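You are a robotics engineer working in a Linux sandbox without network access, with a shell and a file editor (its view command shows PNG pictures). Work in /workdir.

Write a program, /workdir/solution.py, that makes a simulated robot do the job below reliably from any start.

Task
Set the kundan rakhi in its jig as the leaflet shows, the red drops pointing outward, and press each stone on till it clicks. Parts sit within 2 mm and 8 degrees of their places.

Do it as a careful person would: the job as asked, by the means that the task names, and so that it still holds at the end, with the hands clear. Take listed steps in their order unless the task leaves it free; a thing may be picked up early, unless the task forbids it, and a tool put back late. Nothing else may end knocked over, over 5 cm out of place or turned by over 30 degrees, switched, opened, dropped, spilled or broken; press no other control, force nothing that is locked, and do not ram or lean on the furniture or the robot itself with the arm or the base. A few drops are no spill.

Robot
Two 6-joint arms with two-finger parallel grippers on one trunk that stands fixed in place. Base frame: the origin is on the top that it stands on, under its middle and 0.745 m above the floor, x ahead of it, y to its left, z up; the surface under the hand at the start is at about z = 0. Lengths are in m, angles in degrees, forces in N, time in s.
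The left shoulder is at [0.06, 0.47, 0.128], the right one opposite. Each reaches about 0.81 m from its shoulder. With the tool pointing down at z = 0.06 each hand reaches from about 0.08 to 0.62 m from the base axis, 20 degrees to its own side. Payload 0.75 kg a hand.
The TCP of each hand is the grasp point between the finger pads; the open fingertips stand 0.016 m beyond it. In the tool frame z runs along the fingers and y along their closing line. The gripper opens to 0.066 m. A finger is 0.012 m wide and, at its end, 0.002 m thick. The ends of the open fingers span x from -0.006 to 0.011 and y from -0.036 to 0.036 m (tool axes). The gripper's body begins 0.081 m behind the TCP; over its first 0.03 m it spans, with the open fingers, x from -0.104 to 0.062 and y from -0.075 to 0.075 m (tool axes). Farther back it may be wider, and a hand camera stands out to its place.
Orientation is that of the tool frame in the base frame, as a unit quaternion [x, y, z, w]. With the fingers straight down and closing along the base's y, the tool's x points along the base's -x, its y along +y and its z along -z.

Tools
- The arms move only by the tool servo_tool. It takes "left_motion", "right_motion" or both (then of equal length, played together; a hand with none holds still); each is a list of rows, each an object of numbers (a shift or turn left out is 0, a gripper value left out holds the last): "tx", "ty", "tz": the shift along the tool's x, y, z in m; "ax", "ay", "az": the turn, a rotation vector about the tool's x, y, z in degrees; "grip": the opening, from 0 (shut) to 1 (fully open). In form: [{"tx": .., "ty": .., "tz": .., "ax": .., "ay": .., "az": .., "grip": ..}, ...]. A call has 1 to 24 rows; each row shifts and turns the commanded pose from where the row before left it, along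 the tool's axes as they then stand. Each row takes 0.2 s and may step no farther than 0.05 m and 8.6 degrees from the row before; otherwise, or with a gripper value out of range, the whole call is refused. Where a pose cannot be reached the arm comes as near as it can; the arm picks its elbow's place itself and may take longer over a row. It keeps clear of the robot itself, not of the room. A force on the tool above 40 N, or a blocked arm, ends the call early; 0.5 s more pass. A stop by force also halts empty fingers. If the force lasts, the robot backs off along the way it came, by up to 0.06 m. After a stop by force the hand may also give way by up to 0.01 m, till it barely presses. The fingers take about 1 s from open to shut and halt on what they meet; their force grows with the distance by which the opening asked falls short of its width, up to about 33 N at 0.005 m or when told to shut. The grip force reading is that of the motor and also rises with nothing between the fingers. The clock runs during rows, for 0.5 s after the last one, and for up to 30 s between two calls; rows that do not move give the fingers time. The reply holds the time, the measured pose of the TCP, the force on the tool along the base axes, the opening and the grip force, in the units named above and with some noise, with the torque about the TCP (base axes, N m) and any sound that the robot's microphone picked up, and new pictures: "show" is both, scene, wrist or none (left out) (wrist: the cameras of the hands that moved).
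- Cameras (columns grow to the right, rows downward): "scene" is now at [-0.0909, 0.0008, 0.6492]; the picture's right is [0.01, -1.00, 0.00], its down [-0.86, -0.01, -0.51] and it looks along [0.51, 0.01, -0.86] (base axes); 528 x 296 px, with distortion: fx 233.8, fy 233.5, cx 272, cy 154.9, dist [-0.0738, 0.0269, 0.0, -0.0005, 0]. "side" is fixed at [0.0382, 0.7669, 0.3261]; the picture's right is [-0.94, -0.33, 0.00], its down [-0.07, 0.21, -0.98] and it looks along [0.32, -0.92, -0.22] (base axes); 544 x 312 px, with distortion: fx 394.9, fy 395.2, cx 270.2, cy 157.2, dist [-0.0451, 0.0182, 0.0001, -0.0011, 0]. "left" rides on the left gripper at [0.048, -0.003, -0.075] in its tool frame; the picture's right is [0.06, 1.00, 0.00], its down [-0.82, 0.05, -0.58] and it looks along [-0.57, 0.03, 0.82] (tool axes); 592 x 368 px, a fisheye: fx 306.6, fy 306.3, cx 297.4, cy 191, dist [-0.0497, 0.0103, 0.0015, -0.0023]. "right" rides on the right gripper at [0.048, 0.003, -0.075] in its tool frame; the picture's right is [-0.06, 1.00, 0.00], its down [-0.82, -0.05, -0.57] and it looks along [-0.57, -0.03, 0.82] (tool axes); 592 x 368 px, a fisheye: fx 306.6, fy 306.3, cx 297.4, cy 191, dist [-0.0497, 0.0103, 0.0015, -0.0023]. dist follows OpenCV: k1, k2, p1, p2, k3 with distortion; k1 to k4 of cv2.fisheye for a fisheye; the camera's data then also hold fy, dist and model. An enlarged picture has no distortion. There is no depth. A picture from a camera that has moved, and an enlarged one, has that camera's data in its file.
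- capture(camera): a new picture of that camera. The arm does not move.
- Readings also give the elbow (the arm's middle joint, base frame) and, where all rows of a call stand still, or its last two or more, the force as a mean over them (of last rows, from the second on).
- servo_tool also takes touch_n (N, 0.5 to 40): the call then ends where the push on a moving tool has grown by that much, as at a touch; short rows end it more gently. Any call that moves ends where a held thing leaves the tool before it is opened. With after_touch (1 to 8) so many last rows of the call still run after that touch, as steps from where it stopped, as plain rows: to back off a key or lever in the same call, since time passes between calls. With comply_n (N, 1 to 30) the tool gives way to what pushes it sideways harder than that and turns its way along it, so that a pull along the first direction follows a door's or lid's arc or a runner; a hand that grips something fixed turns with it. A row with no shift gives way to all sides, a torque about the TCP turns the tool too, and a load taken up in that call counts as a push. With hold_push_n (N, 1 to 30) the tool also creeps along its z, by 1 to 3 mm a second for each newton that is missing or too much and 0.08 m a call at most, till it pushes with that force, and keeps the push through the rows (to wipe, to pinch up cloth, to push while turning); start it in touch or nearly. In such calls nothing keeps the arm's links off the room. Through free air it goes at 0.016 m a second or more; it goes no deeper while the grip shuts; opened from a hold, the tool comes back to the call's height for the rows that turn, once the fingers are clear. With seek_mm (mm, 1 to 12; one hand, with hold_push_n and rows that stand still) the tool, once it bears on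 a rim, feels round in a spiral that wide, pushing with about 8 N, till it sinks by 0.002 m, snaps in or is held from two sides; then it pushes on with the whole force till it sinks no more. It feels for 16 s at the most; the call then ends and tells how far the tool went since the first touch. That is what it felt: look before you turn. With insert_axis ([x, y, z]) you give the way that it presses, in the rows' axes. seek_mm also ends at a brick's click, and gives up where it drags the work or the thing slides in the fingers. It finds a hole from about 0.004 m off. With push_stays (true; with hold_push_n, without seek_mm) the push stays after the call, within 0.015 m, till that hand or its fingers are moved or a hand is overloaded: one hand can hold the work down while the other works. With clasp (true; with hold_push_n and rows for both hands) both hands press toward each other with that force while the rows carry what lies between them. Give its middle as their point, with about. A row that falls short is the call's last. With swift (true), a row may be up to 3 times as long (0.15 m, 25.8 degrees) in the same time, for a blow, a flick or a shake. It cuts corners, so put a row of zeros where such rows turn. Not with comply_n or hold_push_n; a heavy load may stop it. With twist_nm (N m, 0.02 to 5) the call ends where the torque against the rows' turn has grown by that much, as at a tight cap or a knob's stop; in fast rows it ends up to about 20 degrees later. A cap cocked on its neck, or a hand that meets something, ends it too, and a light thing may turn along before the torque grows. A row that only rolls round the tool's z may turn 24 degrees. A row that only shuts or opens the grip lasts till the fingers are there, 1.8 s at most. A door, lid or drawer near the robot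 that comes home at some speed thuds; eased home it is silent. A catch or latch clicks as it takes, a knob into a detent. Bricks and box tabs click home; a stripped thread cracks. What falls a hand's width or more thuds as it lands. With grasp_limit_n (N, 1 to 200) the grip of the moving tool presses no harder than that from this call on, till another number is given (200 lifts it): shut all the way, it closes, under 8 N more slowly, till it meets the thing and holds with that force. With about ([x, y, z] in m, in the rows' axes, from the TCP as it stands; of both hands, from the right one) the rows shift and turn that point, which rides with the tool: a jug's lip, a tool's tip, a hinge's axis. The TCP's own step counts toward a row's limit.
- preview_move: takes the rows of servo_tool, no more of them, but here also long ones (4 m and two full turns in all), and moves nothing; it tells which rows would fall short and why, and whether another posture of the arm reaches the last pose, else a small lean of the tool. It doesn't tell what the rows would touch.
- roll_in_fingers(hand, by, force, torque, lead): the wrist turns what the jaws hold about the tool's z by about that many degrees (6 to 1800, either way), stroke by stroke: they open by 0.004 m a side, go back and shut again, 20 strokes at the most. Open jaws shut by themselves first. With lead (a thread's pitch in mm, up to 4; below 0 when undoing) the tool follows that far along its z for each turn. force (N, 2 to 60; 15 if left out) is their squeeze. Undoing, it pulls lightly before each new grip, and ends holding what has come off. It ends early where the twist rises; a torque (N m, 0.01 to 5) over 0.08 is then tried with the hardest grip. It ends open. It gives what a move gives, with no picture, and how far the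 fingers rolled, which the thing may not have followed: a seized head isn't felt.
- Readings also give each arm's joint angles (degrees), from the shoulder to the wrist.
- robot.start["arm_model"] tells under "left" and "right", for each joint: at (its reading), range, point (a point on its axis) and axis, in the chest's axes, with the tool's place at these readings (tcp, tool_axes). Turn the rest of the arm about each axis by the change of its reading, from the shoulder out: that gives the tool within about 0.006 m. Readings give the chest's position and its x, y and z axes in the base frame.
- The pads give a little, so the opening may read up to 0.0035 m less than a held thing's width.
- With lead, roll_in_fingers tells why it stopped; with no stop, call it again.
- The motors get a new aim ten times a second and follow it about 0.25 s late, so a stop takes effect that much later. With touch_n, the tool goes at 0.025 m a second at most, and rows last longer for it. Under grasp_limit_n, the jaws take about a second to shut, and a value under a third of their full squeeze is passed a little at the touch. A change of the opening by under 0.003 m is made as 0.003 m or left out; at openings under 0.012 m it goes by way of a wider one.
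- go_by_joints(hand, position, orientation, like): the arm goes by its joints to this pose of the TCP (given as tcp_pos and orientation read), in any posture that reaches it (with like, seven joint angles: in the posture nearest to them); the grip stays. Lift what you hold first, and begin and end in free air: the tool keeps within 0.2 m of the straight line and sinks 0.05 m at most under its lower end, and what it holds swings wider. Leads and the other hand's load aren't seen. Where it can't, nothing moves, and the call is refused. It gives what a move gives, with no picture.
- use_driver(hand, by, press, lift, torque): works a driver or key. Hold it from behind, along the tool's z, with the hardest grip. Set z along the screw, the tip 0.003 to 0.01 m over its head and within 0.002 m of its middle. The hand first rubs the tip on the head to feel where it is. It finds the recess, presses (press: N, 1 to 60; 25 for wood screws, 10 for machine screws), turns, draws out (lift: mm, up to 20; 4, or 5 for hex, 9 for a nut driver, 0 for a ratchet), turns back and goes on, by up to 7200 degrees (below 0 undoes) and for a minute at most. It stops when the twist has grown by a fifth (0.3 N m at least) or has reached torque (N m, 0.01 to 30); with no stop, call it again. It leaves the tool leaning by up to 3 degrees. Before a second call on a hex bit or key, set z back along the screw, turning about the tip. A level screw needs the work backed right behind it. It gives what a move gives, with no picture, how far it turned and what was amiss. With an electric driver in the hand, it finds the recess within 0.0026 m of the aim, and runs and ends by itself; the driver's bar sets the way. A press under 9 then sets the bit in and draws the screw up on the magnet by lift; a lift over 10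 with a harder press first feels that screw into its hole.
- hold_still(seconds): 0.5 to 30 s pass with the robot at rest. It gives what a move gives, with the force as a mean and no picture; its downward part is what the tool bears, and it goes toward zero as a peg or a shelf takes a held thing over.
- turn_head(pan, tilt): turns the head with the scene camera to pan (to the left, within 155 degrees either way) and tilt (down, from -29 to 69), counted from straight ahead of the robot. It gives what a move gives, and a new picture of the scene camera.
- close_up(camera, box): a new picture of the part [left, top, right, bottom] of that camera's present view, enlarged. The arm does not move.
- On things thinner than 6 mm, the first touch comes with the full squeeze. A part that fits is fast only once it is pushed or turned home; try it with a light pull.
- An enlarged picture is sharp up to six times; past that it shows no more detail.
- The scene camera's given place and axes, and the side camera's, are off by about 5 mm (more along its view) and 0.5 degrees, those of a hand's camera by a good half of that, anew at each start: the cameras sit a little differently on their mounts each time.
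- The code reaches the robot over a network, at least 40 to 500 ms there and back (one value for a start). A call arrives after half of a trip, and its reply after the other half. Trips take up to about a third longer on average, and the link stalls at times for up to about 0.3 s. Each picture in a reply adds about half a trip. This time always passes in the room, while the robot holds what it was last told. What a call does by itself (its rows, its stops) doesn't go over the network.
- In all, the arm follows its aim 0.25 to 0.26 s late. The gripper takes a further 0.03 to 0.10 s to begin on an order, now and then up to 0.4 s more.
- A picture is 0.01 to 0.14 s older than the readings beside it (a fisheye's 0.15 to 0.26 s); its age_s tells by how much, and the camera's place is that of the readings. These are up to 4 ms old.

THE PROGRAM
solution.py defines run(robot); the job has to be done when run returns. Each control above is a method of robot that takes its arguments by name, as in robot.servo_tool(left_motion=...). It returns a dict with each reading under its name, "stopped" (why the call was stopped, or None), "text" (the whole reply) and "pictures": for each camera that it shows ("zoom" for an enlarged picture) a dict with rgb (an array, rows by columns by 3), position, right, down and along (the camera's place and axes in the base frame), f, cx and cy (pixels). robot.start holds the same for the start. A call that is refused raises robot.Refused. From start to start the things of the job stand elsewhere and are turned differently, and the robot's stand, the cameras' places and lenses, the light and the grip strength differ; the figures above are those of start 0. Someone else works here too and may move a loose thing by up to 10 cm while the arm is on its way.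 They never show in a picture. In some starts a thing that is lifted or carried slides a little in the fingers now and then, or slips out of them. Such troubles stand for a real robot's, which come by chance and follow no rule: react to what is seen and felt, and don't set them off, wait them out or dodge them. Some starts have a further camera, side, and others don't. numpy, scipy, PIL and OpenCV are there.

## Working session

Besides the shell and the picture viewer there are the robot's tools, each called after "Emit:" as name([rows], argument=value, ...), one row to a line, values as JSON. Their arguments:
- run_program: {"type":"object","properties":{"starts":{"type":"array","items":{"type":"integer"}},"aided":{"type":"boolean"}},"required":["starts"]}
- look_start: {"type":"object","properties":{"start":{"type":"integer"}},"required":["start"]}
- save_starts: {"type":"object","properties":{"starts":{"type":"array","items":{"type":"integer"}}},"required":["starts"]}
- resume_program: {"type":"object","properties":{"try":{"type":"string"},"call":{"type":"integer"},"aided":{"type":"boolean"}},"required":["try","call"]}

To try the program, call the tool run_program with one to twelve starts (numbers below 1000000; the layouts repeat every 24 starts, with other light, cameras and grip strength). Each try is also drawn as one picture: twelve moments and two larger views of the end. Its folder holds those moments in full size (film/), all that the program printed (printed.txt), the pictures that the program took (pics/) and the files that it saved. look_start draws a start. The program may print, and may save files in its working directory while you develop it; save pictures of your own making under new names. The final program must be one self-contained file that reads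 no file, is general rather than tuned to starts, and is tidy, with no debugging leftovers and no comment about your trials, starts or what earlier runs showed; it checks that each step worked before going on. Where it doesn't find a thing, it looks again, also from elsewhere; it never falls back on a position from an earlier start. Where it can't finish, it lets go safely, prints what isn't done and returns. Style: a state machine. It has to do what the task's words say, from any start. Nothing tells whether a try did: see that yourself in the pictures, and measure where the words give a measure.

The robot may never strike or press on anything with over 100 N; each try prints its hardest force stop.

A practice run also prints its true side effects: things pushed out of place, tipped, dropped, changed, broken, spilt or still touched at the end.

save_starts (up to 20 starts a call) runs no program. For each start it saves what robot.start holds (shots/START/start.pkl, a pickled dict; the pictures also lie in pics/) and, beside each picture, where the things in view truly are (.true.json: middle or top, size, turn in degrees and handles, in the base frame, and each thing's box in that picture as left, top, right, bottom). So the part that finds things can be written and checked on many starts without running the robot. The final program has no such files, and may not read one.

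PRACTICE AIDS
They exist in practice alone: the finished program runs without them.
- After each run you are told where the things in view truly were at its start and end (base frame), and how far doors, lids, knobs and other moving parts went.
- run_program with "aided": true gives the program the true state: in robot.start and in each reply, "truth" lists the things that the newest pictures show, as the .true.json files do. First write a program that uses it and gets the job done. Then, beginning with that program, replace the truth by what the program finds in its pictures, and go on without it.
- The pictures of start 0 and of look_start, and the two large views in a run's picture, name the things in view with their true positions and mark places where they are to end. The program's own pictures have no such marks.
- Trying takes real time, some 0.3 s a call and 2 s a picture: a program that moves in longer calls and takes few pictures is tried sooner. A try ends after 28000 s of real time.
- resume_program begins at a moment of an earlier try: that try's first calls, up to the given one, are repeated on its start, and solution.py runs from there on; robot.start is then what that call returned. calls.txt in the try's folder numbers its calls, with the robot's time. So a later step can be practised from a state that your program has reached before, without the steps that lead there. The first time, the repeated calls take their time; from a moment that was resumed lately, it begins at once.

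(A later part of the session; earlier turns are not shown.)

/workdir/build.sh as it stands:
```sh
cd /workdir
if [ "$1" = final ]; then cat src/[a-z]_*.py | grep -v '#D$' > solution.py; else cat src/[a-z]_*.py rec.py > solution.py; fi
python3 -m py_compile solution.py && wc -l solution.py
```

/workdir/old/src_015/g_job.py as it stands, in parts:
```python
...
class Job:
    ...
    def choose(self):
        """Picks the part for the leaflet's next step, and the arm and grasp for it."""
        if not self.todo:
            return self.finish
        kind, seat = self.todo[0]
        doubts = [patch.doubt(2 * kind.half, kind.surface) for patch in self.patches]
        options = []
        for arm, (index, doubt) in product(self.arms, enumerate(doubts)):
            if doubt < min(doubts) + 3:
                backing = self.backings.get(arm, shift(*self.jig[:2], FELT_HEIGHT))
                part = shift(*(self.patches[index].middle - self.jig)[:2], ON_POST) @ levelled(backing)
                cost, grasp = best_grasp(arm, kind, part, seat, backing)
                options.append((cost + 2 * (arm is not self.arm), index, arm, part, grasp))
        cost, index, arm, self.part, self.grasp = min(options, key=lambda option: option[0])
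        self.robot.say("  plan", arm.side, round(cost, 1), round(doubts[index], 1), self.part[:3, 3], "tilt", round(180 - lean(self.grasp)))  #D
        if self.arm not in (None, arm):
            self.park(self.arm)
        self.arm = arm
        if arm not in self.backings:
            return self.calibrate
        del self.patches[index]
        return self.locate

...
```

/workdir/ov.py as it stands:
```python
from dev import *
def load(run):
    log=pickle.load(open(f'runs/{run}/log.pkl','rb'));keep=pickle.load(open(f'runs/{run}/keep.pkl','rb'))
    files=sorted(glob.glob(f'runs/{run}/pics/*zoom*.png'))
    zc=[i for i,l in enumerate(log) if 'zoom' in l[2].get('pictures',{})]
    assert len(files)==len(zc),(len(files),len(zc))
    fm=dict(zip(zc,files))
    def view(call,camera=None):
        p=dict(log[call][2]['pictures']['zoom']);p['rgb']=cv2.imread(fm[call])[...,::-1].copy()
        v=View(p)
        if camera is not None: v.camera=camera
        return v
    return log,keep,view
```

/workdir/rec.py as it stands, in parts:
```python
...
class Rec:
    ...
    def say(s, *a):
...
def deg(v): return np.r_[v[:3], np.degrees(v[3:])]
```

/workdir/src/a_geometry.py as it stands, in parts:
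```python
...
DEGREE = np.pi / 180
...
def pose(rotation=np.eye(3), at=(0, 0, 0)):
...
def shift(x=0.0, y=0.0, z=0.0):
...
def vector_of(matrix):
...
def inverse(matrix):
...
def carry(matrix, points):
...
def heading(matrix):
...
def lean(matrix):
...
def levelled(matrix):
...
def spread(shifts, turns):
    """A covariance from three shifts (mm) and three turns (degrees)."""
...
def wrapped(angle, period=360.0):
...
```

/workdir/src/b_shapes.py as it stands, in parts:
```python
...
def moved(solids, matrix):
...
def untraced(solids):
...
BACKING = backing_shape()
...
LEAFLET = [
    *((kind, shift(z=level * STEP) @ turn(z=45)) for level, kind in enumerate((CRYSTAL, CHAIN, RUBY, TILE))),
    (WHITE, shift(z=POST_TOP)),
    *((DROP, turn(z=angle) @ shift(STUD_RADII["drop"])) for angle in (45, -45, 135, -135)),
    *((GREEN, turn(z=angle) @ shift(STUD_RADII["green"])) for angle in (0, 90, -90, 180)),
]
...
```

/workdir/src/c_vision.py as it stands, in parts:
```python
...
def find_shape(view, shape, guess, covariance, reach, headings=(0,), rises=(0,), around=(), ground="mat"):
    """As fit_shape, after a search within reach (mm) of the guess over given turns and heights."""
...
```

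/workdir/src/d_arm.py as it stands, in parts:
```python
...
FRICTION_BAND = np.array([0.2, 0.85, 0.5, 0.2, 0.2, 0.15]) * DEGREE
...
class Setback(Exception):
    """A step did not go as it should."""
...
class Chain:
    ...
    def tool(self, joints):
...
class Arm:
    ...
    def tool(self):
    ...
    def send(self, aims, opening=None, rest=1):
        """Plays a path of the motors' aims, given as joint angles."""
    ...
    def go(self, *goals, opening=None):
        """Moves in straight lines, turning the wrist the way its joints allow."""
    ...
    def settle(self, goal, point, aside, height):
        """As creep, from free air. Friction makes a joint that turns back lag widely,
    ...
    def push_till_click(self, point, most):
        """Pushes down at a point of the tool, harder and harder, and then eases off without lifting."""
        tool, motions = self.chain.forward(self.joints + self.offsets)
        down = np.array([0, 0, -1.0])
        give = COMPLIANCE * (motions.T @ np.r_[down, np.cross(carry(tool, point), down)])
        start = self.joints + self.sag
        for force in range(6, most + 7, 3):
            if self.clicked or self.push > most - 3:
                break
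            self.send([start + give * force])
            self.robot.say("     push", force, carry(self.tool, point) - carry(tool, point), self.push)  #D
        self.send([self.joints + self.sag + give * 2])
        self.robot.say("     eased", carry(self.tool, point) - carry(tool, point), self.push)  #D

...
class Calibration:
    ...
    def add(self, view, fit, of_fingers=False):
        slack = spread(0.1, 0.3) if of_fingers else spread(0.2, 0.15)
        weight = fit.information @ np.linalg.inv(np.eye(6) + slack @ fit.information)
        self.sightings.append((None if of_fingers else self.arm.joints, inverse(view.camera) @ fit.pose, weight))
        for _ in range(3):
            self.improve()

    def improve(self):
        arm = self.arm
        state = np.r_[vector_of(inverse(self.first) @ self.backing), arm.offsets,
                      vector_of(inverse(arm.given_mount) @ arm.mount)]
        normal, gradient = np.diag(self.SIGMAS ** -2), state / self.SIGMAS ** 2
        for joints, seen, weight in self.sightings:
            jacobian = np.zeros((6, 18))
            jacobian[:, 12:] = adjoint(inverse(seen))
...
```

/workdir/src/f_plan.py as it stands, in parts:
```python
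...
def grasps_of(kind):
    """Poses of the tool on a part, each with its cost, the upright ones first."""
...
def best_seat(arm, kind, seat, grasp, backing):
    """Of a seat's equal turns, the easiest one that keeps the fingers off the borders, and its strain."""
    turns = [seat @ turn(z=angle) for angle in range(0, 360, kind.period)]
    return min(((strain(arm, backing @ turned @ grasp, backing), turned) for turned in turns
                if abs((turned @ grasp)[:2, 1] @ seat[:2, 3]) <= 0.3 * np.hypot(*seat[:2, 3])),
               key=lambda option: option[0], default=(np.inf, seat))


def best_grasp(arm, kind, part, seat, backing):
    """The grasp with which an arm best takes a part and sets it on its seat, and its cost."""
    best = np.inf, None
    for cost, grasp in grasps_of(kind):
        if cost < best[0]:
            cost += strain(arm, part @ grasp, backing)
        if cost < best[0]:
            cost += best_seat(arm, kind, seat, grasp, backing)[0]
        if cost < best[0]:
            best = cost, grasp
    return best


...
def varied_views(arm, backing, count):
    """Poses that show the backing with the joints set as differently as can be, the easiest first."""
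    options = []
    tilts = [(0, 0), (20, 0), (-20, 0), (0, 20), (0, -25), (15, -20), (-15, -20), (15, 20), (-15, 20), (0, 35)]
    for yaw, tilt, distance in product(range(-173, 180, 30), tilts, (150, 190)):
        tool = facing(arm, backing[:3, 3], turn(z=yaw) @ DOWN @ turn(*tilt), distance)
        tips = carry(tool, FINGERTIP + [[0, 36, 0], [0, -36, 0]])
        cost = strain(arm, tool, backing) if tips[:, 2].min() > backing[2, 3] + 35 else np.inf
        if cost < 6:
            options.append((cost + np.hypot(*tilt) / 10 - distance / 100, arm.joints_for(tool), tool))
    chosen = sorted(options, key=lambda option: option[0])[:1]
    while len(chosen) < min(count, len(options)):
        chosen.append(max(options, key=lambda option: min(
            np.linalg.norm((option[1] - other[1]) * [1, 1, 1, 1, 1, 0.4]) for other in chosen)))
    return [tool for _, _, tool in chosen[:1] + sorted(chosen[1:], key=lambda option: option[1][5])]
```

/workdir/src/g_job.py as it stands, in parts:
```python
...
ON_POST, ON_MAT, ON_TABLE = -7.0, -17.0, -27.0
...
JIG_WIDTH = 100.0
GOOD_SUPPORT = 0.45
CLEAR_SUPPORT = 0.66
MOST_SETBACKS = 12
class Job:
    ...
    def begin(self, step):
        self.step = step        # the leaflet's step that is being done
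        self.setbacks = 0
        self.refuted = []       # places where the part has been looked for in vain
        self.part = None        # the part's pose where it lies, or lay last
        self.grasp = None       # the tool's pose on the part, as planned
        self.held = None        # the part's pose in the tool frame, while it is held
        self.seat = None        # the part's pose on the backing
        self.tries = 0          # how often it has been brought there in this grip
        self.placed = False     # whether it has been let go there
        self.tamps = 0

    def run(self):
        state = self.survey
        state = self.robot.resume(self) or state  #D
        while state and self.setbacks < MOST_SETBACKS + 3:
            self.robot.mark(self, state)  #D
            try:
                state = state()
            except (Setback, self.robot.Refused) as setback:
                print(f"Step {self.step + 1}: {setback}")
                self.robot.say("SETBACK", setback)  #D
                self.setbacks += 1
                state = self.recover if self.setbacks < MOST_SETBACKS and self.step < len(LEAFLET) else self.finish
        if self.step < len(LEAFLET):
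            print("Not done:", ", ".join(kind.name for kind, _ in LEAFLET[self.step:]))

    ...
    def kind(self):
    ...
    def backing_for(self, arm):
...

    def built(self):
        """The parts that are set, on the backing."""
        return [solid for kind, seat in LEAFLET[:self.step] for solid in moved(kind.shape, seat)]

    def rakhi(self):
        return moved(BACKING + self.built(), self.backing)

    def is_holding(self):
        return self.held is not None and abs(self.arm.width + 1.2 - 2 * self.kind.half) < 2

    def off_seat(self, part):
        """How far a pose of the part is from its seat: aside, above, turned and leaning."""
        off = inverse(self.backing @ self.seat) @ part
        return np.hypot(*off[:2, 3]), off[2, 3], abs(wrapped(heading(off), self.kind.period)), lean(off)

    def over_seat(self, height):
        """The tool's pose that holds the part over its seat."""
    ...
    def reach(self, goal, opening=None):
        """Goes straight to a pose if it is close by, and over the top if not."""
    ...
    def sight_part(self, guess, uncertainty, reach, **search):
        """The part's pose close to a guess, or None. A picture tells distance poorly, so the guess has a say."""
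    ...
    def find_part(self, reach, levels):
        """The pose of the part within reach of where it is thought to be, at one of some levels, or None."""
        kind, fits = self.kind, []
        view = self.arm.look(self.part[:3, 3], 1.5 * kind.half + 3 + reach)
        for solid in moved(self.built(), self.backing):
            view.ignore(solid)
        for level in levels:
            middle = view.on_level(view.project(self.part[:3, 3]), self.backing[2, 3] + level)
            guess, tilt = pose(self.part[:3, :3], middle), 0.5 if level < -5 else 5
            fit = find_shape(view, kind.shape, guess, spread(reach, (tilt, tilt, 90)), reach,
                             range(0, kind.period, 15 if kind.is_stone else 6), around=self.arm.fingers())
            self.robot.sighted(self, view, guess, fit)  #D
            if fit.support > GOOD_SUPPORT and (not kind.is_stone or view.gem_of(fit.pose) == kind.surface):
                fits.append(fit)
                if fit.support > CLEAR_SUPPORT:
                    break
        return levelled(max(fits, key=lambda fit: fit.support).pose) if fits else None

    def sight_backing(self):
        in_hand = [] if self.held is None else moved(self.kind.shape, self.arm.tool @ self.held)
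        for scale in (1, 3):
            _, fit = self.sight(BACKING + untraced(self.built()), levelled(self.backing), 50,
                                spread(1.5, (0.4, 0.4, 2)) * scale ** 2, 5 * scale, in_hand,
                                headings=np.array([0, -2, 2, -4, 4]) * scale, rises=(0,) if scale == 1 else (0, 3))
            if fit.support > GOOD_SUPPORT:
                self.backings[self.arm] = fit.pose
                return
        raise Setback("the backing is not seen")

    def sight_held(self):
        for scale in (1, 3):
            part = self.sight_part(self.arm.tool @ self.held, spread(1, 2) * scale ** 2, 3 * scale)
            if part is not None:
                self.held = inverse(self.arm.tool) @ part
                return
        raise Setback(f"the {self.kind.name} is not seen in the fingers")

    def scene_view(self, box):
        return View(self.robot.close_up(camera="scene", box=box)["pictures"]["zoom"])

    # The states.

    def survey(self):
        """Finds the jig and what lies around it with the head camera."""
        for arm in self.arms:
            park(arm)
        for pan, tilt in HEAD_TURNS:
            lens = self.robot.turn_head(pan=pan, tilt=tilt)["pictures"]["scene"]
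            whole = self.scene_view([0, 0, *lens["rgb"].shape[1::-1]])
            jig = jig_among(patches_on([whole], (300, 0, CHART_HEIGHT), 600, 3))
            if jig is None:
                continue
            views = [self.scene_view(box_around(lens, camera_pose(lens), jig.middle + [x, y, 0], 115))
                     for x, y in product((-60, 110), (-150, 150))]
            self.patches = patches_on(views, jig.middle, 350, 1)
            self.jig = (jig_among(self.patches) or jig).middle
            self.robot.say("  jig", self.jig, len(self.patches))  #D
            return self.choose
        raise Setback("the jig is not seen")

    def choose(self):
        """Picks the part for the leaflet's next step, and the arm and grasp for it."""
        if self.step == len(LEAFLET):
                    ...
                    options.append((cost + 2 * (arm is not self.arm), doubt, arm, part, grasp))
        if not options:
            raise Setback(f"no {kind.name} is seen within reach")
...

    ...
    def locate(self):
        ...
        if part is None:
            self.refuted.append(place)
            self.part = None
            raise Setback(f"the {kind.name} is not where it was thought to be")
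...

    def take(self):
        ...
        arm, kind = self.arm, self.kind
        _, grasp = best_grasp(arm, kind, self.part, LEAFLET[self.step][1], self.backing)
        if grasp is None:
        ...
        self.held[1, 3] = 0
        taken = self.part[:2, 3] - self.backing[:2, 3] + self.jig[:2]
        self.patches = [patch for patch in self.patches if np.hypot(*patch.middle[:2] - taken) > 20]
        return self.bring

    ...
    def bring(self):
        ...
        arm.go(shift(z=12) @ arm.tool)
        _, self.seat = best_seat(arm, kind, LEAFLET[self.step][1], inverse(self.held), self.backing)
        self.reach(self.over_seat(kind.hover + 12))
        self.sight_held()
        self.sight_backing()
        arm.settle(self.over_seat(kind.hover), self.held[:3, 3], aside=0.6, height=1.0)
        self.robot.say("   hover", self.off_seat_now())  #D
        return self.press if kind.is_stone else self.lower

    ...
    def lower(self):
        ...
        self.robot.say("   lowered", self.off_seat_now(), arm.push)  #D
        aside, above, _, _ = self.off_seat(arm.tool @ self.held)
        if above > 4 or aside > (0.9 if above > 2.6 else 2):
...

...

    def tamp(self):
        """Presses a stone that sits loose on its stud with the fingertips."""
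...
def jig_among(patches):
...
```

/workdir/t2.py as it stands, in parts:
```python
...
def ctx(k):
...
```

View /workdir/pics/v1.png

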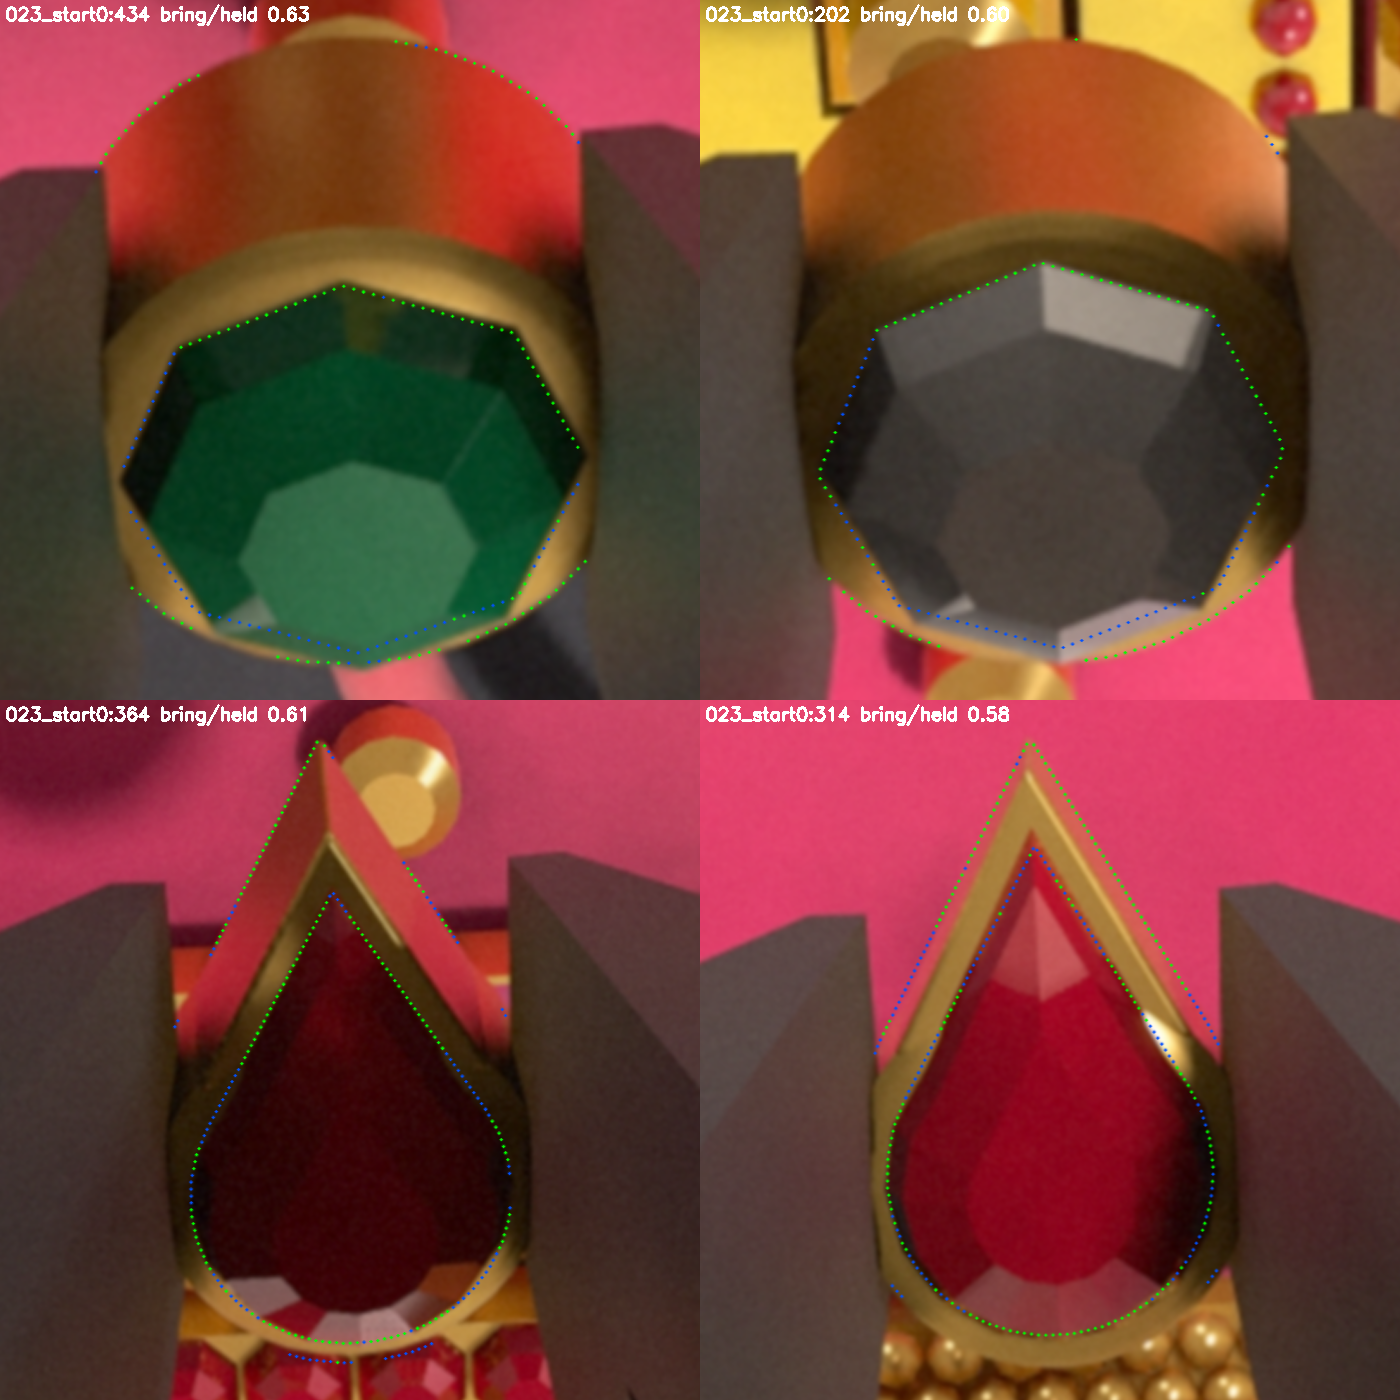

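```bash
cd /workdir && cat an12.py; python3 an12.py 023_start0 right 437 448; python3 an12.py 023_start0 right 204 214;  python3 an12.py 023_start0 right 241 251
```

```text
from dev import *
log=pickle.load(open(f'runs/{sys.argv[1]}/log.pkl','rb'));side=sys.argv[2];a,b=int(sys.argv[3]),int(sys.argv[4])
class R: start=log[0][2]
A=Arm(R,side);C=A.tool;Cl=C;ql=A.joints
for k,(n,kw,r,note) in enumerate(log):
    if side+'_motion' not in kw: continue
    q0=A.joints;T0=A.tool;A.take(r)
    for row in kw[side+'_motion']: C=C@motion([row.get(x,0)*1e3 for x in('tx','ty','tz')]+[row.get(x,0)*DEGREE for x in('ax','ay','az')])
    qc=A.chain.solve(C,A.joints)
    u=np.r_[(C[:3,3]-A.chain.shoulder)[:2],0];u/=np.linalg.norm(u);M=np.array([u,np.cross([0,0,1],u),[0,0,1]])
    if a<=k<b: print(k,len(kw[side+'_motion']),'dcmd',M@(C-Cl)[:3,3],'dp',M@(A.tool-T0)[:3,3],'lag',M@(A.tool-C)[:3,3],'lead',np.degrees(wrapped(qc-A.joints,2*np.pi)))
    Cl=C
437 1 dcmd [-1.31 -0.61 -0.6 ] dp [-1.65  0.09 -0.3 ] lag [ -0.57   0.08 -14.07] lead [-0.19 -1.48  0.37  0.61 -0.03 -0.42]
438 1 dcmd [-0.24 -0.67 -0.4 ] dp [-0.13  0.06 -0.1 ] lag [ -0.46   0.81 -13.77] lead [-0.26 -1.5   0.46  0.64 -0.1  -0.51]
439 1 dcmd [-0.16 -0.71 -0.33] dp [ 0.06 -1.49  0.1 ] lag [ -0.24   0.03 -13.34] lead [-0.18 -1.57  0.67  0.63 -0.25 -0.44]
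440 1 dcmd [-0.19  0.25 -1.95] dp [-0.09 -0.04 -1.1 ] lag [ -0.14  -0.25 -12.49] lead [-0.13 -1.43  0.54  0.54 -0.11 -0.36]
441 1 dcmd [-0.18  0.26 -1.95] dp [-0.76  0.02 -2.8 ] lag [ -0.72  -0.5  -13.34] lead [-0.13 -1.44  0.42  0.61 -0.13 -0.38]
442 1 dcmd [ 0.34  0.27 -1.11] dp [ 0.22 -0.02 -0.1 ] lag [ -0.84  -0.78 -12.32] lead [-0.08 -1.22  0.18  0.52  0.04 -0.29]
443 1 dcmd [ 0.16  0.27 -1.05] dp [0.32 0.02 0.  ] lag [ -0.68  -1.03 -11.28] lead [-0.07 -1.12  0.15  0.57  0.07 -0.38]
444 1 dcmd [-0.07  0.27 -1.04] dp [ 0.17 -0.15 -0.6 ] lag [ -0.44  -1.45 -10.84] lead [-0.04 -1.08  0.14  0.6   0.15 -0.37]
445 2 dcmd [ -5.68  -1.64 -21.3 ] dp [-1.65  0.08  0.  ] lag [ 3.59  0.28 10.46] lead [-0.1   0.49  0.87  0.23 -0.21 -0.29]
446 2 dcmd [-3.16 -1.   -8.04] dp [ 0.41  0.06 -1.  ] lag [ 7.15  1.34 17.5 ] lead [-0.1   0.85  1.35 -0.13  0.07 -0.12]
447 2 dcmd [ 5.96  2.43 17.9 ] dp [-0.06 -0.13  1.9 ] lag [ 1.14 -1.24  1.5 ] lead [ 0.   -0.41  1.09  0.39 -0.77 -0.37]
204 6 dcmd [ 4.29 -0.24 13.98] dp [ 3.68 -0.69 -0.4 ] lag [ 0.54  2.02 -7.84] lead [-0.26 -1.22  0.86  0.18 -0.52 -0.38]
205 1 dcmd [-1.57 -1.23 -3.9 ] dp [-2.49 -0.54 -8.  ] lag [ -0.38   2.71 -11.94] lead [-0.33 -1.57  0.78  0.18 -0.59 -0.37]
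206 1 dcmd [ 0.15 -0.88  0.36] dp [-0.24 -1.2   0.  ] lag [ -0.78   2.39 -12.3 ] lead [-0.3  -1.48  0.53  0.19 -0.43 -0.47]
207 1 dcmd [ 0.31 -0.11 -1.95] dp [ 0.2  -0.46  0.4 ] lag [-0.88  2.05 -9.95] lead [-0.27 -1.21  0.48  0.18 -0.48 -0.42]
208 1 dcmd [ 0.14  0.19 -1.95] dp [ 0.5   0.11 -1.2 ] lag [-0.53  1.97 -9.2 ] lead [-0.26 -1.14  0.47  0.19 -0.38 -0.41]
209 1 dcmd [-0.22  0.14 -1.95] dp [0.76 0.01 0.4 ] lag [ 0.46  1.84 -6.85] lead [-0.24 -1.17  0.96  0.17 -0.67 -0.35]
210 1 dcmd [-0.75  0.14 -1.95] dp [-0.94 -0.09 -2.8 ] lag [ 0.26  1.61 -7.7 ] lead [-0.18 -1.22  0.9   0.06 -0.63 -0.17]
211 2 dcmd [ -4.51   3.7  -19.68] dp [-1.62 -0.04 -0.2 ] lag [ 3.17 -2.14 11.78] lead [ 0.03  0.77  0.65  0.6  -0.21 -0.33]
212 2 dcmd [-2.74  0.75 -7.14] dp [ 0.46  0.2  -1.  ] lag [ 6.37 -2.69 17.92] lead [ 0.    1.1   1.09  0.89  0.   -0.47]
213 2 dcmd [ 5.08 -1.57 15.56] dp [-0.55 -0.24  0.5 ] lag [ 0.74 -1.34  2.86] lead [ 0.08  0.05  0.43  0.16 -0.34 -0.29]
241 1 dcmd [-1.2  -0.26 -3.9 ] dp [-1.63 -0.52 -6.5 ] lag [-0.65  1.27 -8.76] lead [-0.22 -1.43  1.22  0.26 -1.12  0.14]
242 1 dcmd [-0.06  0.09 -1.63] dp [ 0.31  0.03 -0.2 ] lag [-0.27  1.22 -7.33] lead [-0.21 -1.33  1.29  0.25 -1.12  0.16]
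243 1 dcmd [-0.31  0.08 -1.49] dp [-0.18 -0.08 -2.3 ] lag [-0.14  1.05 -8.15] lead [-0.19 -1.56  1.6   0.23 -1.35  0.2 ]
244 1 dcmd [-0.16  0.14 -1.95] dp [ 0.55  0.25 -0.2 ] lag [ 0.56  1.17 -6.4 ] lead [-0.2  -1.55  1.89  0.22 -1.49  0.23]
245 1 dcmd [-0.55 -0.01 -1.95] dp [-1.17 -0.09 -4.1 ] lag [-0.05  1.09 -8.55] lead [-0.14 -1.6   1.6   0.05 -1.31  0.3 ]
246 2 dcmd [ -5.25   2.95 -23.25] dp [-0.62  0.16 -0.6 ] lag [ 4.59 -1.7  14.11] lead [-0.04  1.01  0.45  0.76  0.3  -0.45]
247 2 dcmd [-3.09  1.   -7.84] dp [-0.05 -0.13 -0.1 ] lag [ 7.63 -2.84 21.84] lead [ 0.08  1.55  0.74  0.76  0.56 -0.34]
248 2 dcmd [-3.2   1.   -7.76] dp [-0.05 -0.13 -0.2 ] lag [10.77 -3.99 29.4 ] lead [ 0.15  1.92  1.38  0.91  0.46 -0.22]
249 2 dcmd [-3.3   1.01 -7.69] dp [ 0.03 -0.31 -0.8 ] lag [14.09 -5.33 36.29] lead [ 0.2   2.48  1.47  1.23  0.96 -0.41]
250 2 dcmd [12.85 -4.69 32.15] dp [0.  0.  0.1] lag [ 1.28 -0.53  4.24] lead [0.03 0.27 0.21 0.09 0.   0.21]
```

```bash
cd /workdir && python3 - <<'E'
p='src/d_arm.py';s=open(p).read()
old=s[s.index("        start = self.joints + self.sag\n"):s.index('        self.robot.say("     eased"')]
new='''        friction = FRICTION_BAND * np.sign(give) * [0, 1, 1, 0, 0, 0]
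        start = self.joints + self.sag
        for force in range(1, most + 2, 3):
            if self.clicked or self.push > most - 3:
                break
            self.send([start + friction + give * force])
            self.robot.say("     push", force, carry(self.tool, point) - carry(tool, point), self.push)  #D
        self.send([start + 0.6 * friction])
'''
s=s.replace(old,new)
open(p,'w').write(s)

p='src/f_plan.py';s=open(p).read()
s=s.replace("<= 0.3 * np.hypot","<= 0.4 * np.hypot")
old=s[s.index("def best_grasp("):s.index("        if cost < best[0]:\n            cost += strain")]
new='''def best_grasp(arm, kind, part, seat, backing, failed=()):
    """The grasp with which an arm best takes a part and sets it on its seat, and its cost.
    Grasps like those that have failed cost more."""
    best = np.inf, None
    for cost, grasp in grasps_of(kind):
        cost += 3 * sum(np.linalg.norm(vector_of(inverse(tool) @ part @ grasp)[3:]) < 10 * DEGREE for tool in failed)
'''
s=s.replace(old,new)
open(p,'w').write(s)

p='src/g_job.py';s=open(p).read()
def rep(a,b,n=1):
    global s
    assert s.count(a)>=1,a
    s=s.replace(a,b) if n==0 else s.replace(a,b,n)
rep("GOOD_SUPPORT = 0.45\nCLEAR_SUPPORT = 0.66","GOOD_SUPPORT = 0.38\nCLEAR_SUPPORT = 0.66")
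rep('''        self.refuted = []       # places where the part has been looked for in vain
''','''        self.refuted = []       # places where the part has been looked for in vain
        self.failed = []        # the tool's poses at setbacks
''')
rep('''                self.setbacks += 1
''','''                self.setbacks += 1
                self.failed += [self.arm.tool] if self.arm else []
''')
rep('''    def built(self):
        """The parts that are set, on the backing."""
        return [solid for kind, seat in LEAFLET[:self.step] for solid in moved(kind.shape, seat)]

    def rakhi(self):
        return moved(BACKING + self.built(), self.backing)
''','''    def built(self):
        """The parts that are set, on the backing. Borders have play, so only stones tell its place."""
        return [solid for kind, seat in LEAFLET[:self.step]
                for solid in moved(kind.shape if kind.is_stone else untraced(kind.shape), seat)]

    def rakhi(self):
        return moved(BACKING + self.built(), self.backing)
''')
rep("BACKING + untraced(self.built())","BACKING + self.built()",0)
rep('''            guess, tilt = pose(self.part[:3, :3], middle), 0.5 if level < -5 else 5
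            fit = find_shape(view, kind.shape, guess, spread(reach, (tilt, tilt, 90)), reach,
''','''            guess, loose = pose(self.part[:3, :3], middle), 1 if level < -5 else 3
            fit = find_shape(view, kind.shape, guess, spread((reach, reach, loose), (loose / 2, loose / 2, 90)), reach,
''')
old=s[s.index("    def sight_held(self):"):s.index("    def scene_view(")]
rep(old,'''    def sight_held(self):
        """Sees how the part lies in the fingers, where a stone may roll; tells if it lay as thought."""
        rolls = range(-36, 37, 6) if self.kind.is_stone else (0,)
        for scale in (1, 3):
            thought = self.arm.tool @ self.held
            part = self.sight_part(thought, spread(scale ** 2, (2 * scale ** 2, 2 * scale ** 2, 20)), 3 * scale,
                                   headings=rolls)
            if part is not None:
                self.held, off = inverse(self.arm.tool) @ part, inverse(thought) @ part
                return np.linalg.norm(off[:3, 3]) < 1.5 and lean(off) < 4 and abs(
                    wrapped(heading(off), self.kind.period)) < 4
        raise Setback(f"the {self.kind.name} is not seen in the fingers")

    def sight_seated(self):
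        """How far the part is from its seat, aside and turned, if it lies flat at its level."""
        self.sight_backing()
        part = self.sight_part(self.backing @ self.seat, spread((2, 2, 0.15), (0.3, 0.3, 20)), 4,
                               headings=range(-36, 37, 6) if self.kind.is_stone else (-8, -4, 0, 4, 8))
        if part is None:
            return np.inf, np.inf
        self.part = levelled(part)
        aside, _, turned = self.off_seat(part)
        self.robot.say("   SEATED", np.array([aside, turned]))  #D
        return aside, turned

''')
rep('''aside, above, turned and leaning."""''','''aside, above and turned."""''')
rep("abs(wrapped(heading(off), self.kind.period)), lean(off)","abs(wrapped(heading(off), self.kind.period))")
rep("aside, above, _, _ =","aside, above, _ =",0)
# survey: a jig that has moved
rep('''            self.jig = (jig_among(self.patches) or jig).middle
''','''            jig = jig_among(self.patches) or jig
            if self.jig is not None and np.linalg.norm(jig.middle - self.jig) > 8:
                self.backings.clear()
            self.jig = jig.middle
''')
old=s[s.index("        options = []\n        for patch in sorted"):s.index("        if not options:")]
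rep(old,'''        doubts = [patch.doubt(2 * kind.half, kind.surface)
                  + 5 * sum(np.hypot(*patch.middle[:2] - place) < 20 for place in self.refuted)
                  for patch in self.patches]
        options = []
        for doubt, patch in sorted(zip(doubts, self.patches), key=lambda pair: pair[0]):
            if options and doubt > options[0][1] + 3:
                break
            for arm in self.arms:
                backing = self.backing_for(arm)
                part = shift(*(patch.middle - self.jig)[:2], ON_POST) @ levelled(backing)
                cost, grasp = best_grasp(arm, kind, part, seat, backing, self.failed)
                if grasp is not None:
                    options.append((cost + 2 * (arm is not self.arm), doubt, arm, part, grasp))
''')
rep('''            self.refuted.append(place)
''','''            self.refuted.append(self.charted(place))
''')
rep('''    def is_holding(self):''','''    def charted(self, part):
        """Where the head camera sees what the arm finds at a pose."""
        return part[:2, 3] - self.backing[:2, 3] + self.jig[:2]

    def is_holding(self):''')
rep('''        taken = self.part[:2, 3] - self.backing[:2, 3] + self.jig[:2]
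''','''        taken = self.charted(self.part)
''')
rep("best_grasp(arm, kind, self.part, LEAFLET[self.step][1], self.backing)","best_grasp(arm, kind, self.part, LEAFLET[self.step][1], self.backing, self.failed)")
old=s[s.index("        _, self.seat = best_seat("):s.index('        self.robot.say("   hover"')]
rep(old,'''        for _ in range(3):
            _, self.seat = best_seat(arm, kind, LEAFLET[self.step][1], inverse(self.held), self.backing)
            self.reach(self.over_seat(kind.hover + 12))
            if self.sight_held():
                break
        self.sight_backing()
        arm.settle(self.over_seat(kind.hover), self.held[:3, 3], aside=0.6, height=1.0)
        if not self.sight_held():
            raise Setback(f"the {kind.name} has slid in the fingers")
''')
old=s[s.index("        self.sight_backing()\n        part = self.sight_part(self.backing @ self.seat, spread(2, (2, 2, 5)), 4)"):s.index("    def tamp(self):")]
rep(old,'''        aside, turned = self.sight_seated()
        if not arm.clicked and (aside > 0.9 or turned > 5):
            # What lies askew may seem to sit from one side, but not from two.
            arm.go(shift(*arm.tool[:3, 1] * 40 + [0, 0, 10]) @ arm.tool)
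            second = self.sight_seated()
            aside, turned = second if aside == np.inf else np.maximum((aside, turned), second)
        if kind.is_stone and not arm.clicked and aside < 2.5 and self.tamps < 2:
            return self.tamp
        if not (arm.clicked or aside < 1.7 and turned < 7):
            self.placed, self.tamps = False, 0
            raise Setback(f"the {kind.name} does not sit in its place")
        if 8 < turned < np.inf and kind.period == 360:
            print(f"Not done: a {kind.name} is fast, but turned by {turned:.0f} degrees")
        self.begin(self.step + 1)
        return self.choose

''')
open(p,'w').write(s)
E
sh build.sh; grep -n "def sight_part" -A10 src/g_job.py
```

```text
1404 solution.py
118:    def sight_part(self, guess, uncertainty, reach, **search):
119-        """The part's pose close to a guess, or None. A picture tells distance poorly, so the guess has a say."""
120-        view, fit = self.sight(self.kind.shape, guess, 1.5 * self.kind.half + 3, uncertainty, reach,
121-                               self.rakhi(), **search)
122-        ray = guess[:3, 3] - view.camera[:3, 3]
123-        nearer = ray * (ray @ (guess - fit.pose)[:3, 3]) / (ray @ ray)
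124-        nearer *= min(0.5, 0.8 / max(np.linalg.norm(nearer), 1e-6))
125-        return shift(*nearer) @ fit.pose if fit.support > GOOD_SUPPORT else None
126-
127-    def find_part(self, reach, levels):
128-        """The pose of the part within reach of where it is thought to be, at one of some levels, or None."""
```

```bash
cd /workdir && cat > t6.py <<'E'
from t2 import *
for run in sys.argv[1:]:
    log,keep,view=load(run);B=None
    for k in keep:
        if not k['tag'].endswith('backing') or k['step']<7: continue
        kind,built,fing=ctx(k)
        v=view(k['call'],k['camera'])
        b2=[s for kk,se in LEAFLET[:k['step']] for s in moved(kk.shape if kk.is_stone else untraced(kk.shape),se)]
        ih=[] if k['held'] is None else moved(kind.shape,k['tool']@k['held'])
        t=time.time()
        f=find_shape(v,BACKING+b2,k['guess'],spread(1.5,(.4,.4,2)),5,around=fing+ih,headings=(0,-2,2,-4,4))
        print(run[4:],k['call'],k['tag'],k['step'],deg(vector_of(inverse(k['guess'])@k['pose'])),round(k['support'],2),k['edges'],deg(vector_of(inverse(k['pose'])@f.pose)),round(f.support,2),f.edges,round(time.time()-t,1))
E
python3 t6.py 023_start0 018_start3
```

```text
start0 315 bring/backing 7 [-0.61 -0.09  0.37  0.01  0.    0.11] 0.9 122 [-0.02 -0.01 -0.05 -0.03 -0.18 -0.05] 0.85 194 0.1
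start0 337 inspect/backing 7 [ 0.01 -0.12 -0.11  0.1   0.02  0.66] 0.82 146 [-0.01 -0.02 -0.03  0.01 -0.1  -0.04] 0.8 243 0.1
start0 365 bring/backing 8 [ 0.17 -0.04 -0.24 -0.26  0.1  -0.35] 0.84 128 [-0.    0.    0.04  0.04 -0.01  0.05] 0.76 158 0.1
start0 387 inspect/backing 8 [ 0.25  0.28  0.09 -0.35  0.04 -0.29] 0.81 146 [ 0.02 -0.01 -0.04  0.07 -0.04 -0.08] 0.77 210 0.1
start0 404 bring/backing 9 [ 0.61 -0.65 -0.27 -0.06  0.03 -0.38] 0.88 158 [-0.04 -0.01 -0.02  0.03 -0.18  0.04] 0.79 326 0.1
start0 416 inspect/backing 9 [-0.84  0.   -0.01 -0.01  0.04  0.23] 0.82 152 [-0.   -0.01 -0.01  0.05 -0.06  0.02] 0.74 292 0.1
start0 435 bring/backing 10 [-0.8   0.31 -0.34 -0.   -0.01  0.11] 0.96 120 [-0.02  0.06  0.01 -0.03 -0.08  0.14] 0.82 290 0.1
start0 451 inspect/backing 10 [ 0.27 -0.57  0.09 -0.01 -0.03 -0.05] 0.86 121 [-0.02  0.06 -0.01 -0.02 -0.09  0.09] 0.8 308 0.1
start0 466 bring/backing 11 [ 0.78  0.29 -0.46 -0.   -0.08 -0.15] 0.86 89 [-0.01 -0.03  0.06 -0.04 -0.05  0.05] 0.69 130 0.1
start0 479 inspect/backing 11 [-0.25  0.01 -0.02  0.   -0.13  0.14] 0.82 97 [-0.05 -0.04  0.09 -0.05  0.02  0.07] 0.65 233 0.1
start0 495 bring/backing 12 [ 0.01 -0.96  0.34 -0.02  0.    0.03] 1.0 103 [-0.05 -0.01 -0.04  0.04 -0.11 -0.  ] 0.71 346 0.1
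start0 517 inspect/backing 12 [-0.84  1.05  0.09  0.03  0.01  0.12] 0.88 132 [-0.05 -0.01 -0.05  0.03 -0.1   0.71] 0.7 385 0.1
start3 297 bring/backing 7 [-0.5  -0.41 -0.47 -0.05 -0.05  0.09] 0.92 100 [-0.01 -0.   -0.   -0.01 -0.07 -0.11] 0.88 177 0.1
start3 312 inspect/backing 7 [-0.79  0.17  0.76 -0.02 -0.02  0.66] 0.85 129 [-0.01 -0.01 -0.04 -0.04 -0.08 -0.1 ] 0.86 247 0.1
start3 331 bring/backing 8 [ 0.71 -0.04  0.24 -0.27  0.07 -0.43] 0.85 115 [ 0.01  0.03 -0.05  0.16  0.01  0.16] 0.8 154 0.1
start3 340 inspect/backing 8 [-0.11  0.99 -0.15 -0.45  0.02 -0.67] 0.82 172 [ 0.02  0.   -0.07  0.06 -0.07 -0.02] 0.79 231 0.1
start3 356 bring/backing 9 [ 0.16  0.77 -0.57 -0.1  -0.02  3.13] 0.88 140 [-0.08 -0.09 -0.03  0.27 -0.27  0.27] 0.82 265 0.1
start3 369 inspect/backing 9 [ 1.07 -1.03  0.33 -0.04 -0.06  0.29] 0.81 143 [-0.1  -0.06 -0.01  0.19 -0.29  0.11] 0.79 280 0.1
start3 386 bring/backing 10 [ 0.5  -0.82 -0.33  0.05 -0.09  0.31] 0.99 93 [-0.01  0.01  0.12  0.14  0.    0.09] 0.94 138 0.1
start3 395 inspect/backing 10 [-1.28  0.77  0.24  0.07 -0.14 -1.68] 0.86 114 [-0.01 -0.03  0.05  0.11 -0.01 -0.36] 0.85 367 0.1
start3 412 bring/backing 11 [ 0.7   0.5  -0.78 -0.01 -0.12 -0.07] 0.87 82 [ 0.05 -0.    0.01 -0.02 -0.07 -0.19] 0.71 115 0.1
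start3 422 inspect/backing 11 [ 0.11  0.56 -0.01 -0.05 -0.24 -0.08] 0.73 91 [-0.   -0.09  0.09 -0.01  0.03  1.15] 0.6 232 0.1
start3 441 bring/backing 12 [-0.18 -1.62  0.5  -0.03 -0.01 -0.  ] 0.96 108 [-0.05 -0.02 -0.04  0.04 -0.16  1.18] 0.72 384 0.1
start3 455 inspect/backing 12 [-0.3  -0.18 -0.17  0.02 -0.03  0.02] 0.86 133 [-0.03 -0.01 -0.04  0.06 -0.11 -2.33] 0.73 426 0.1
```

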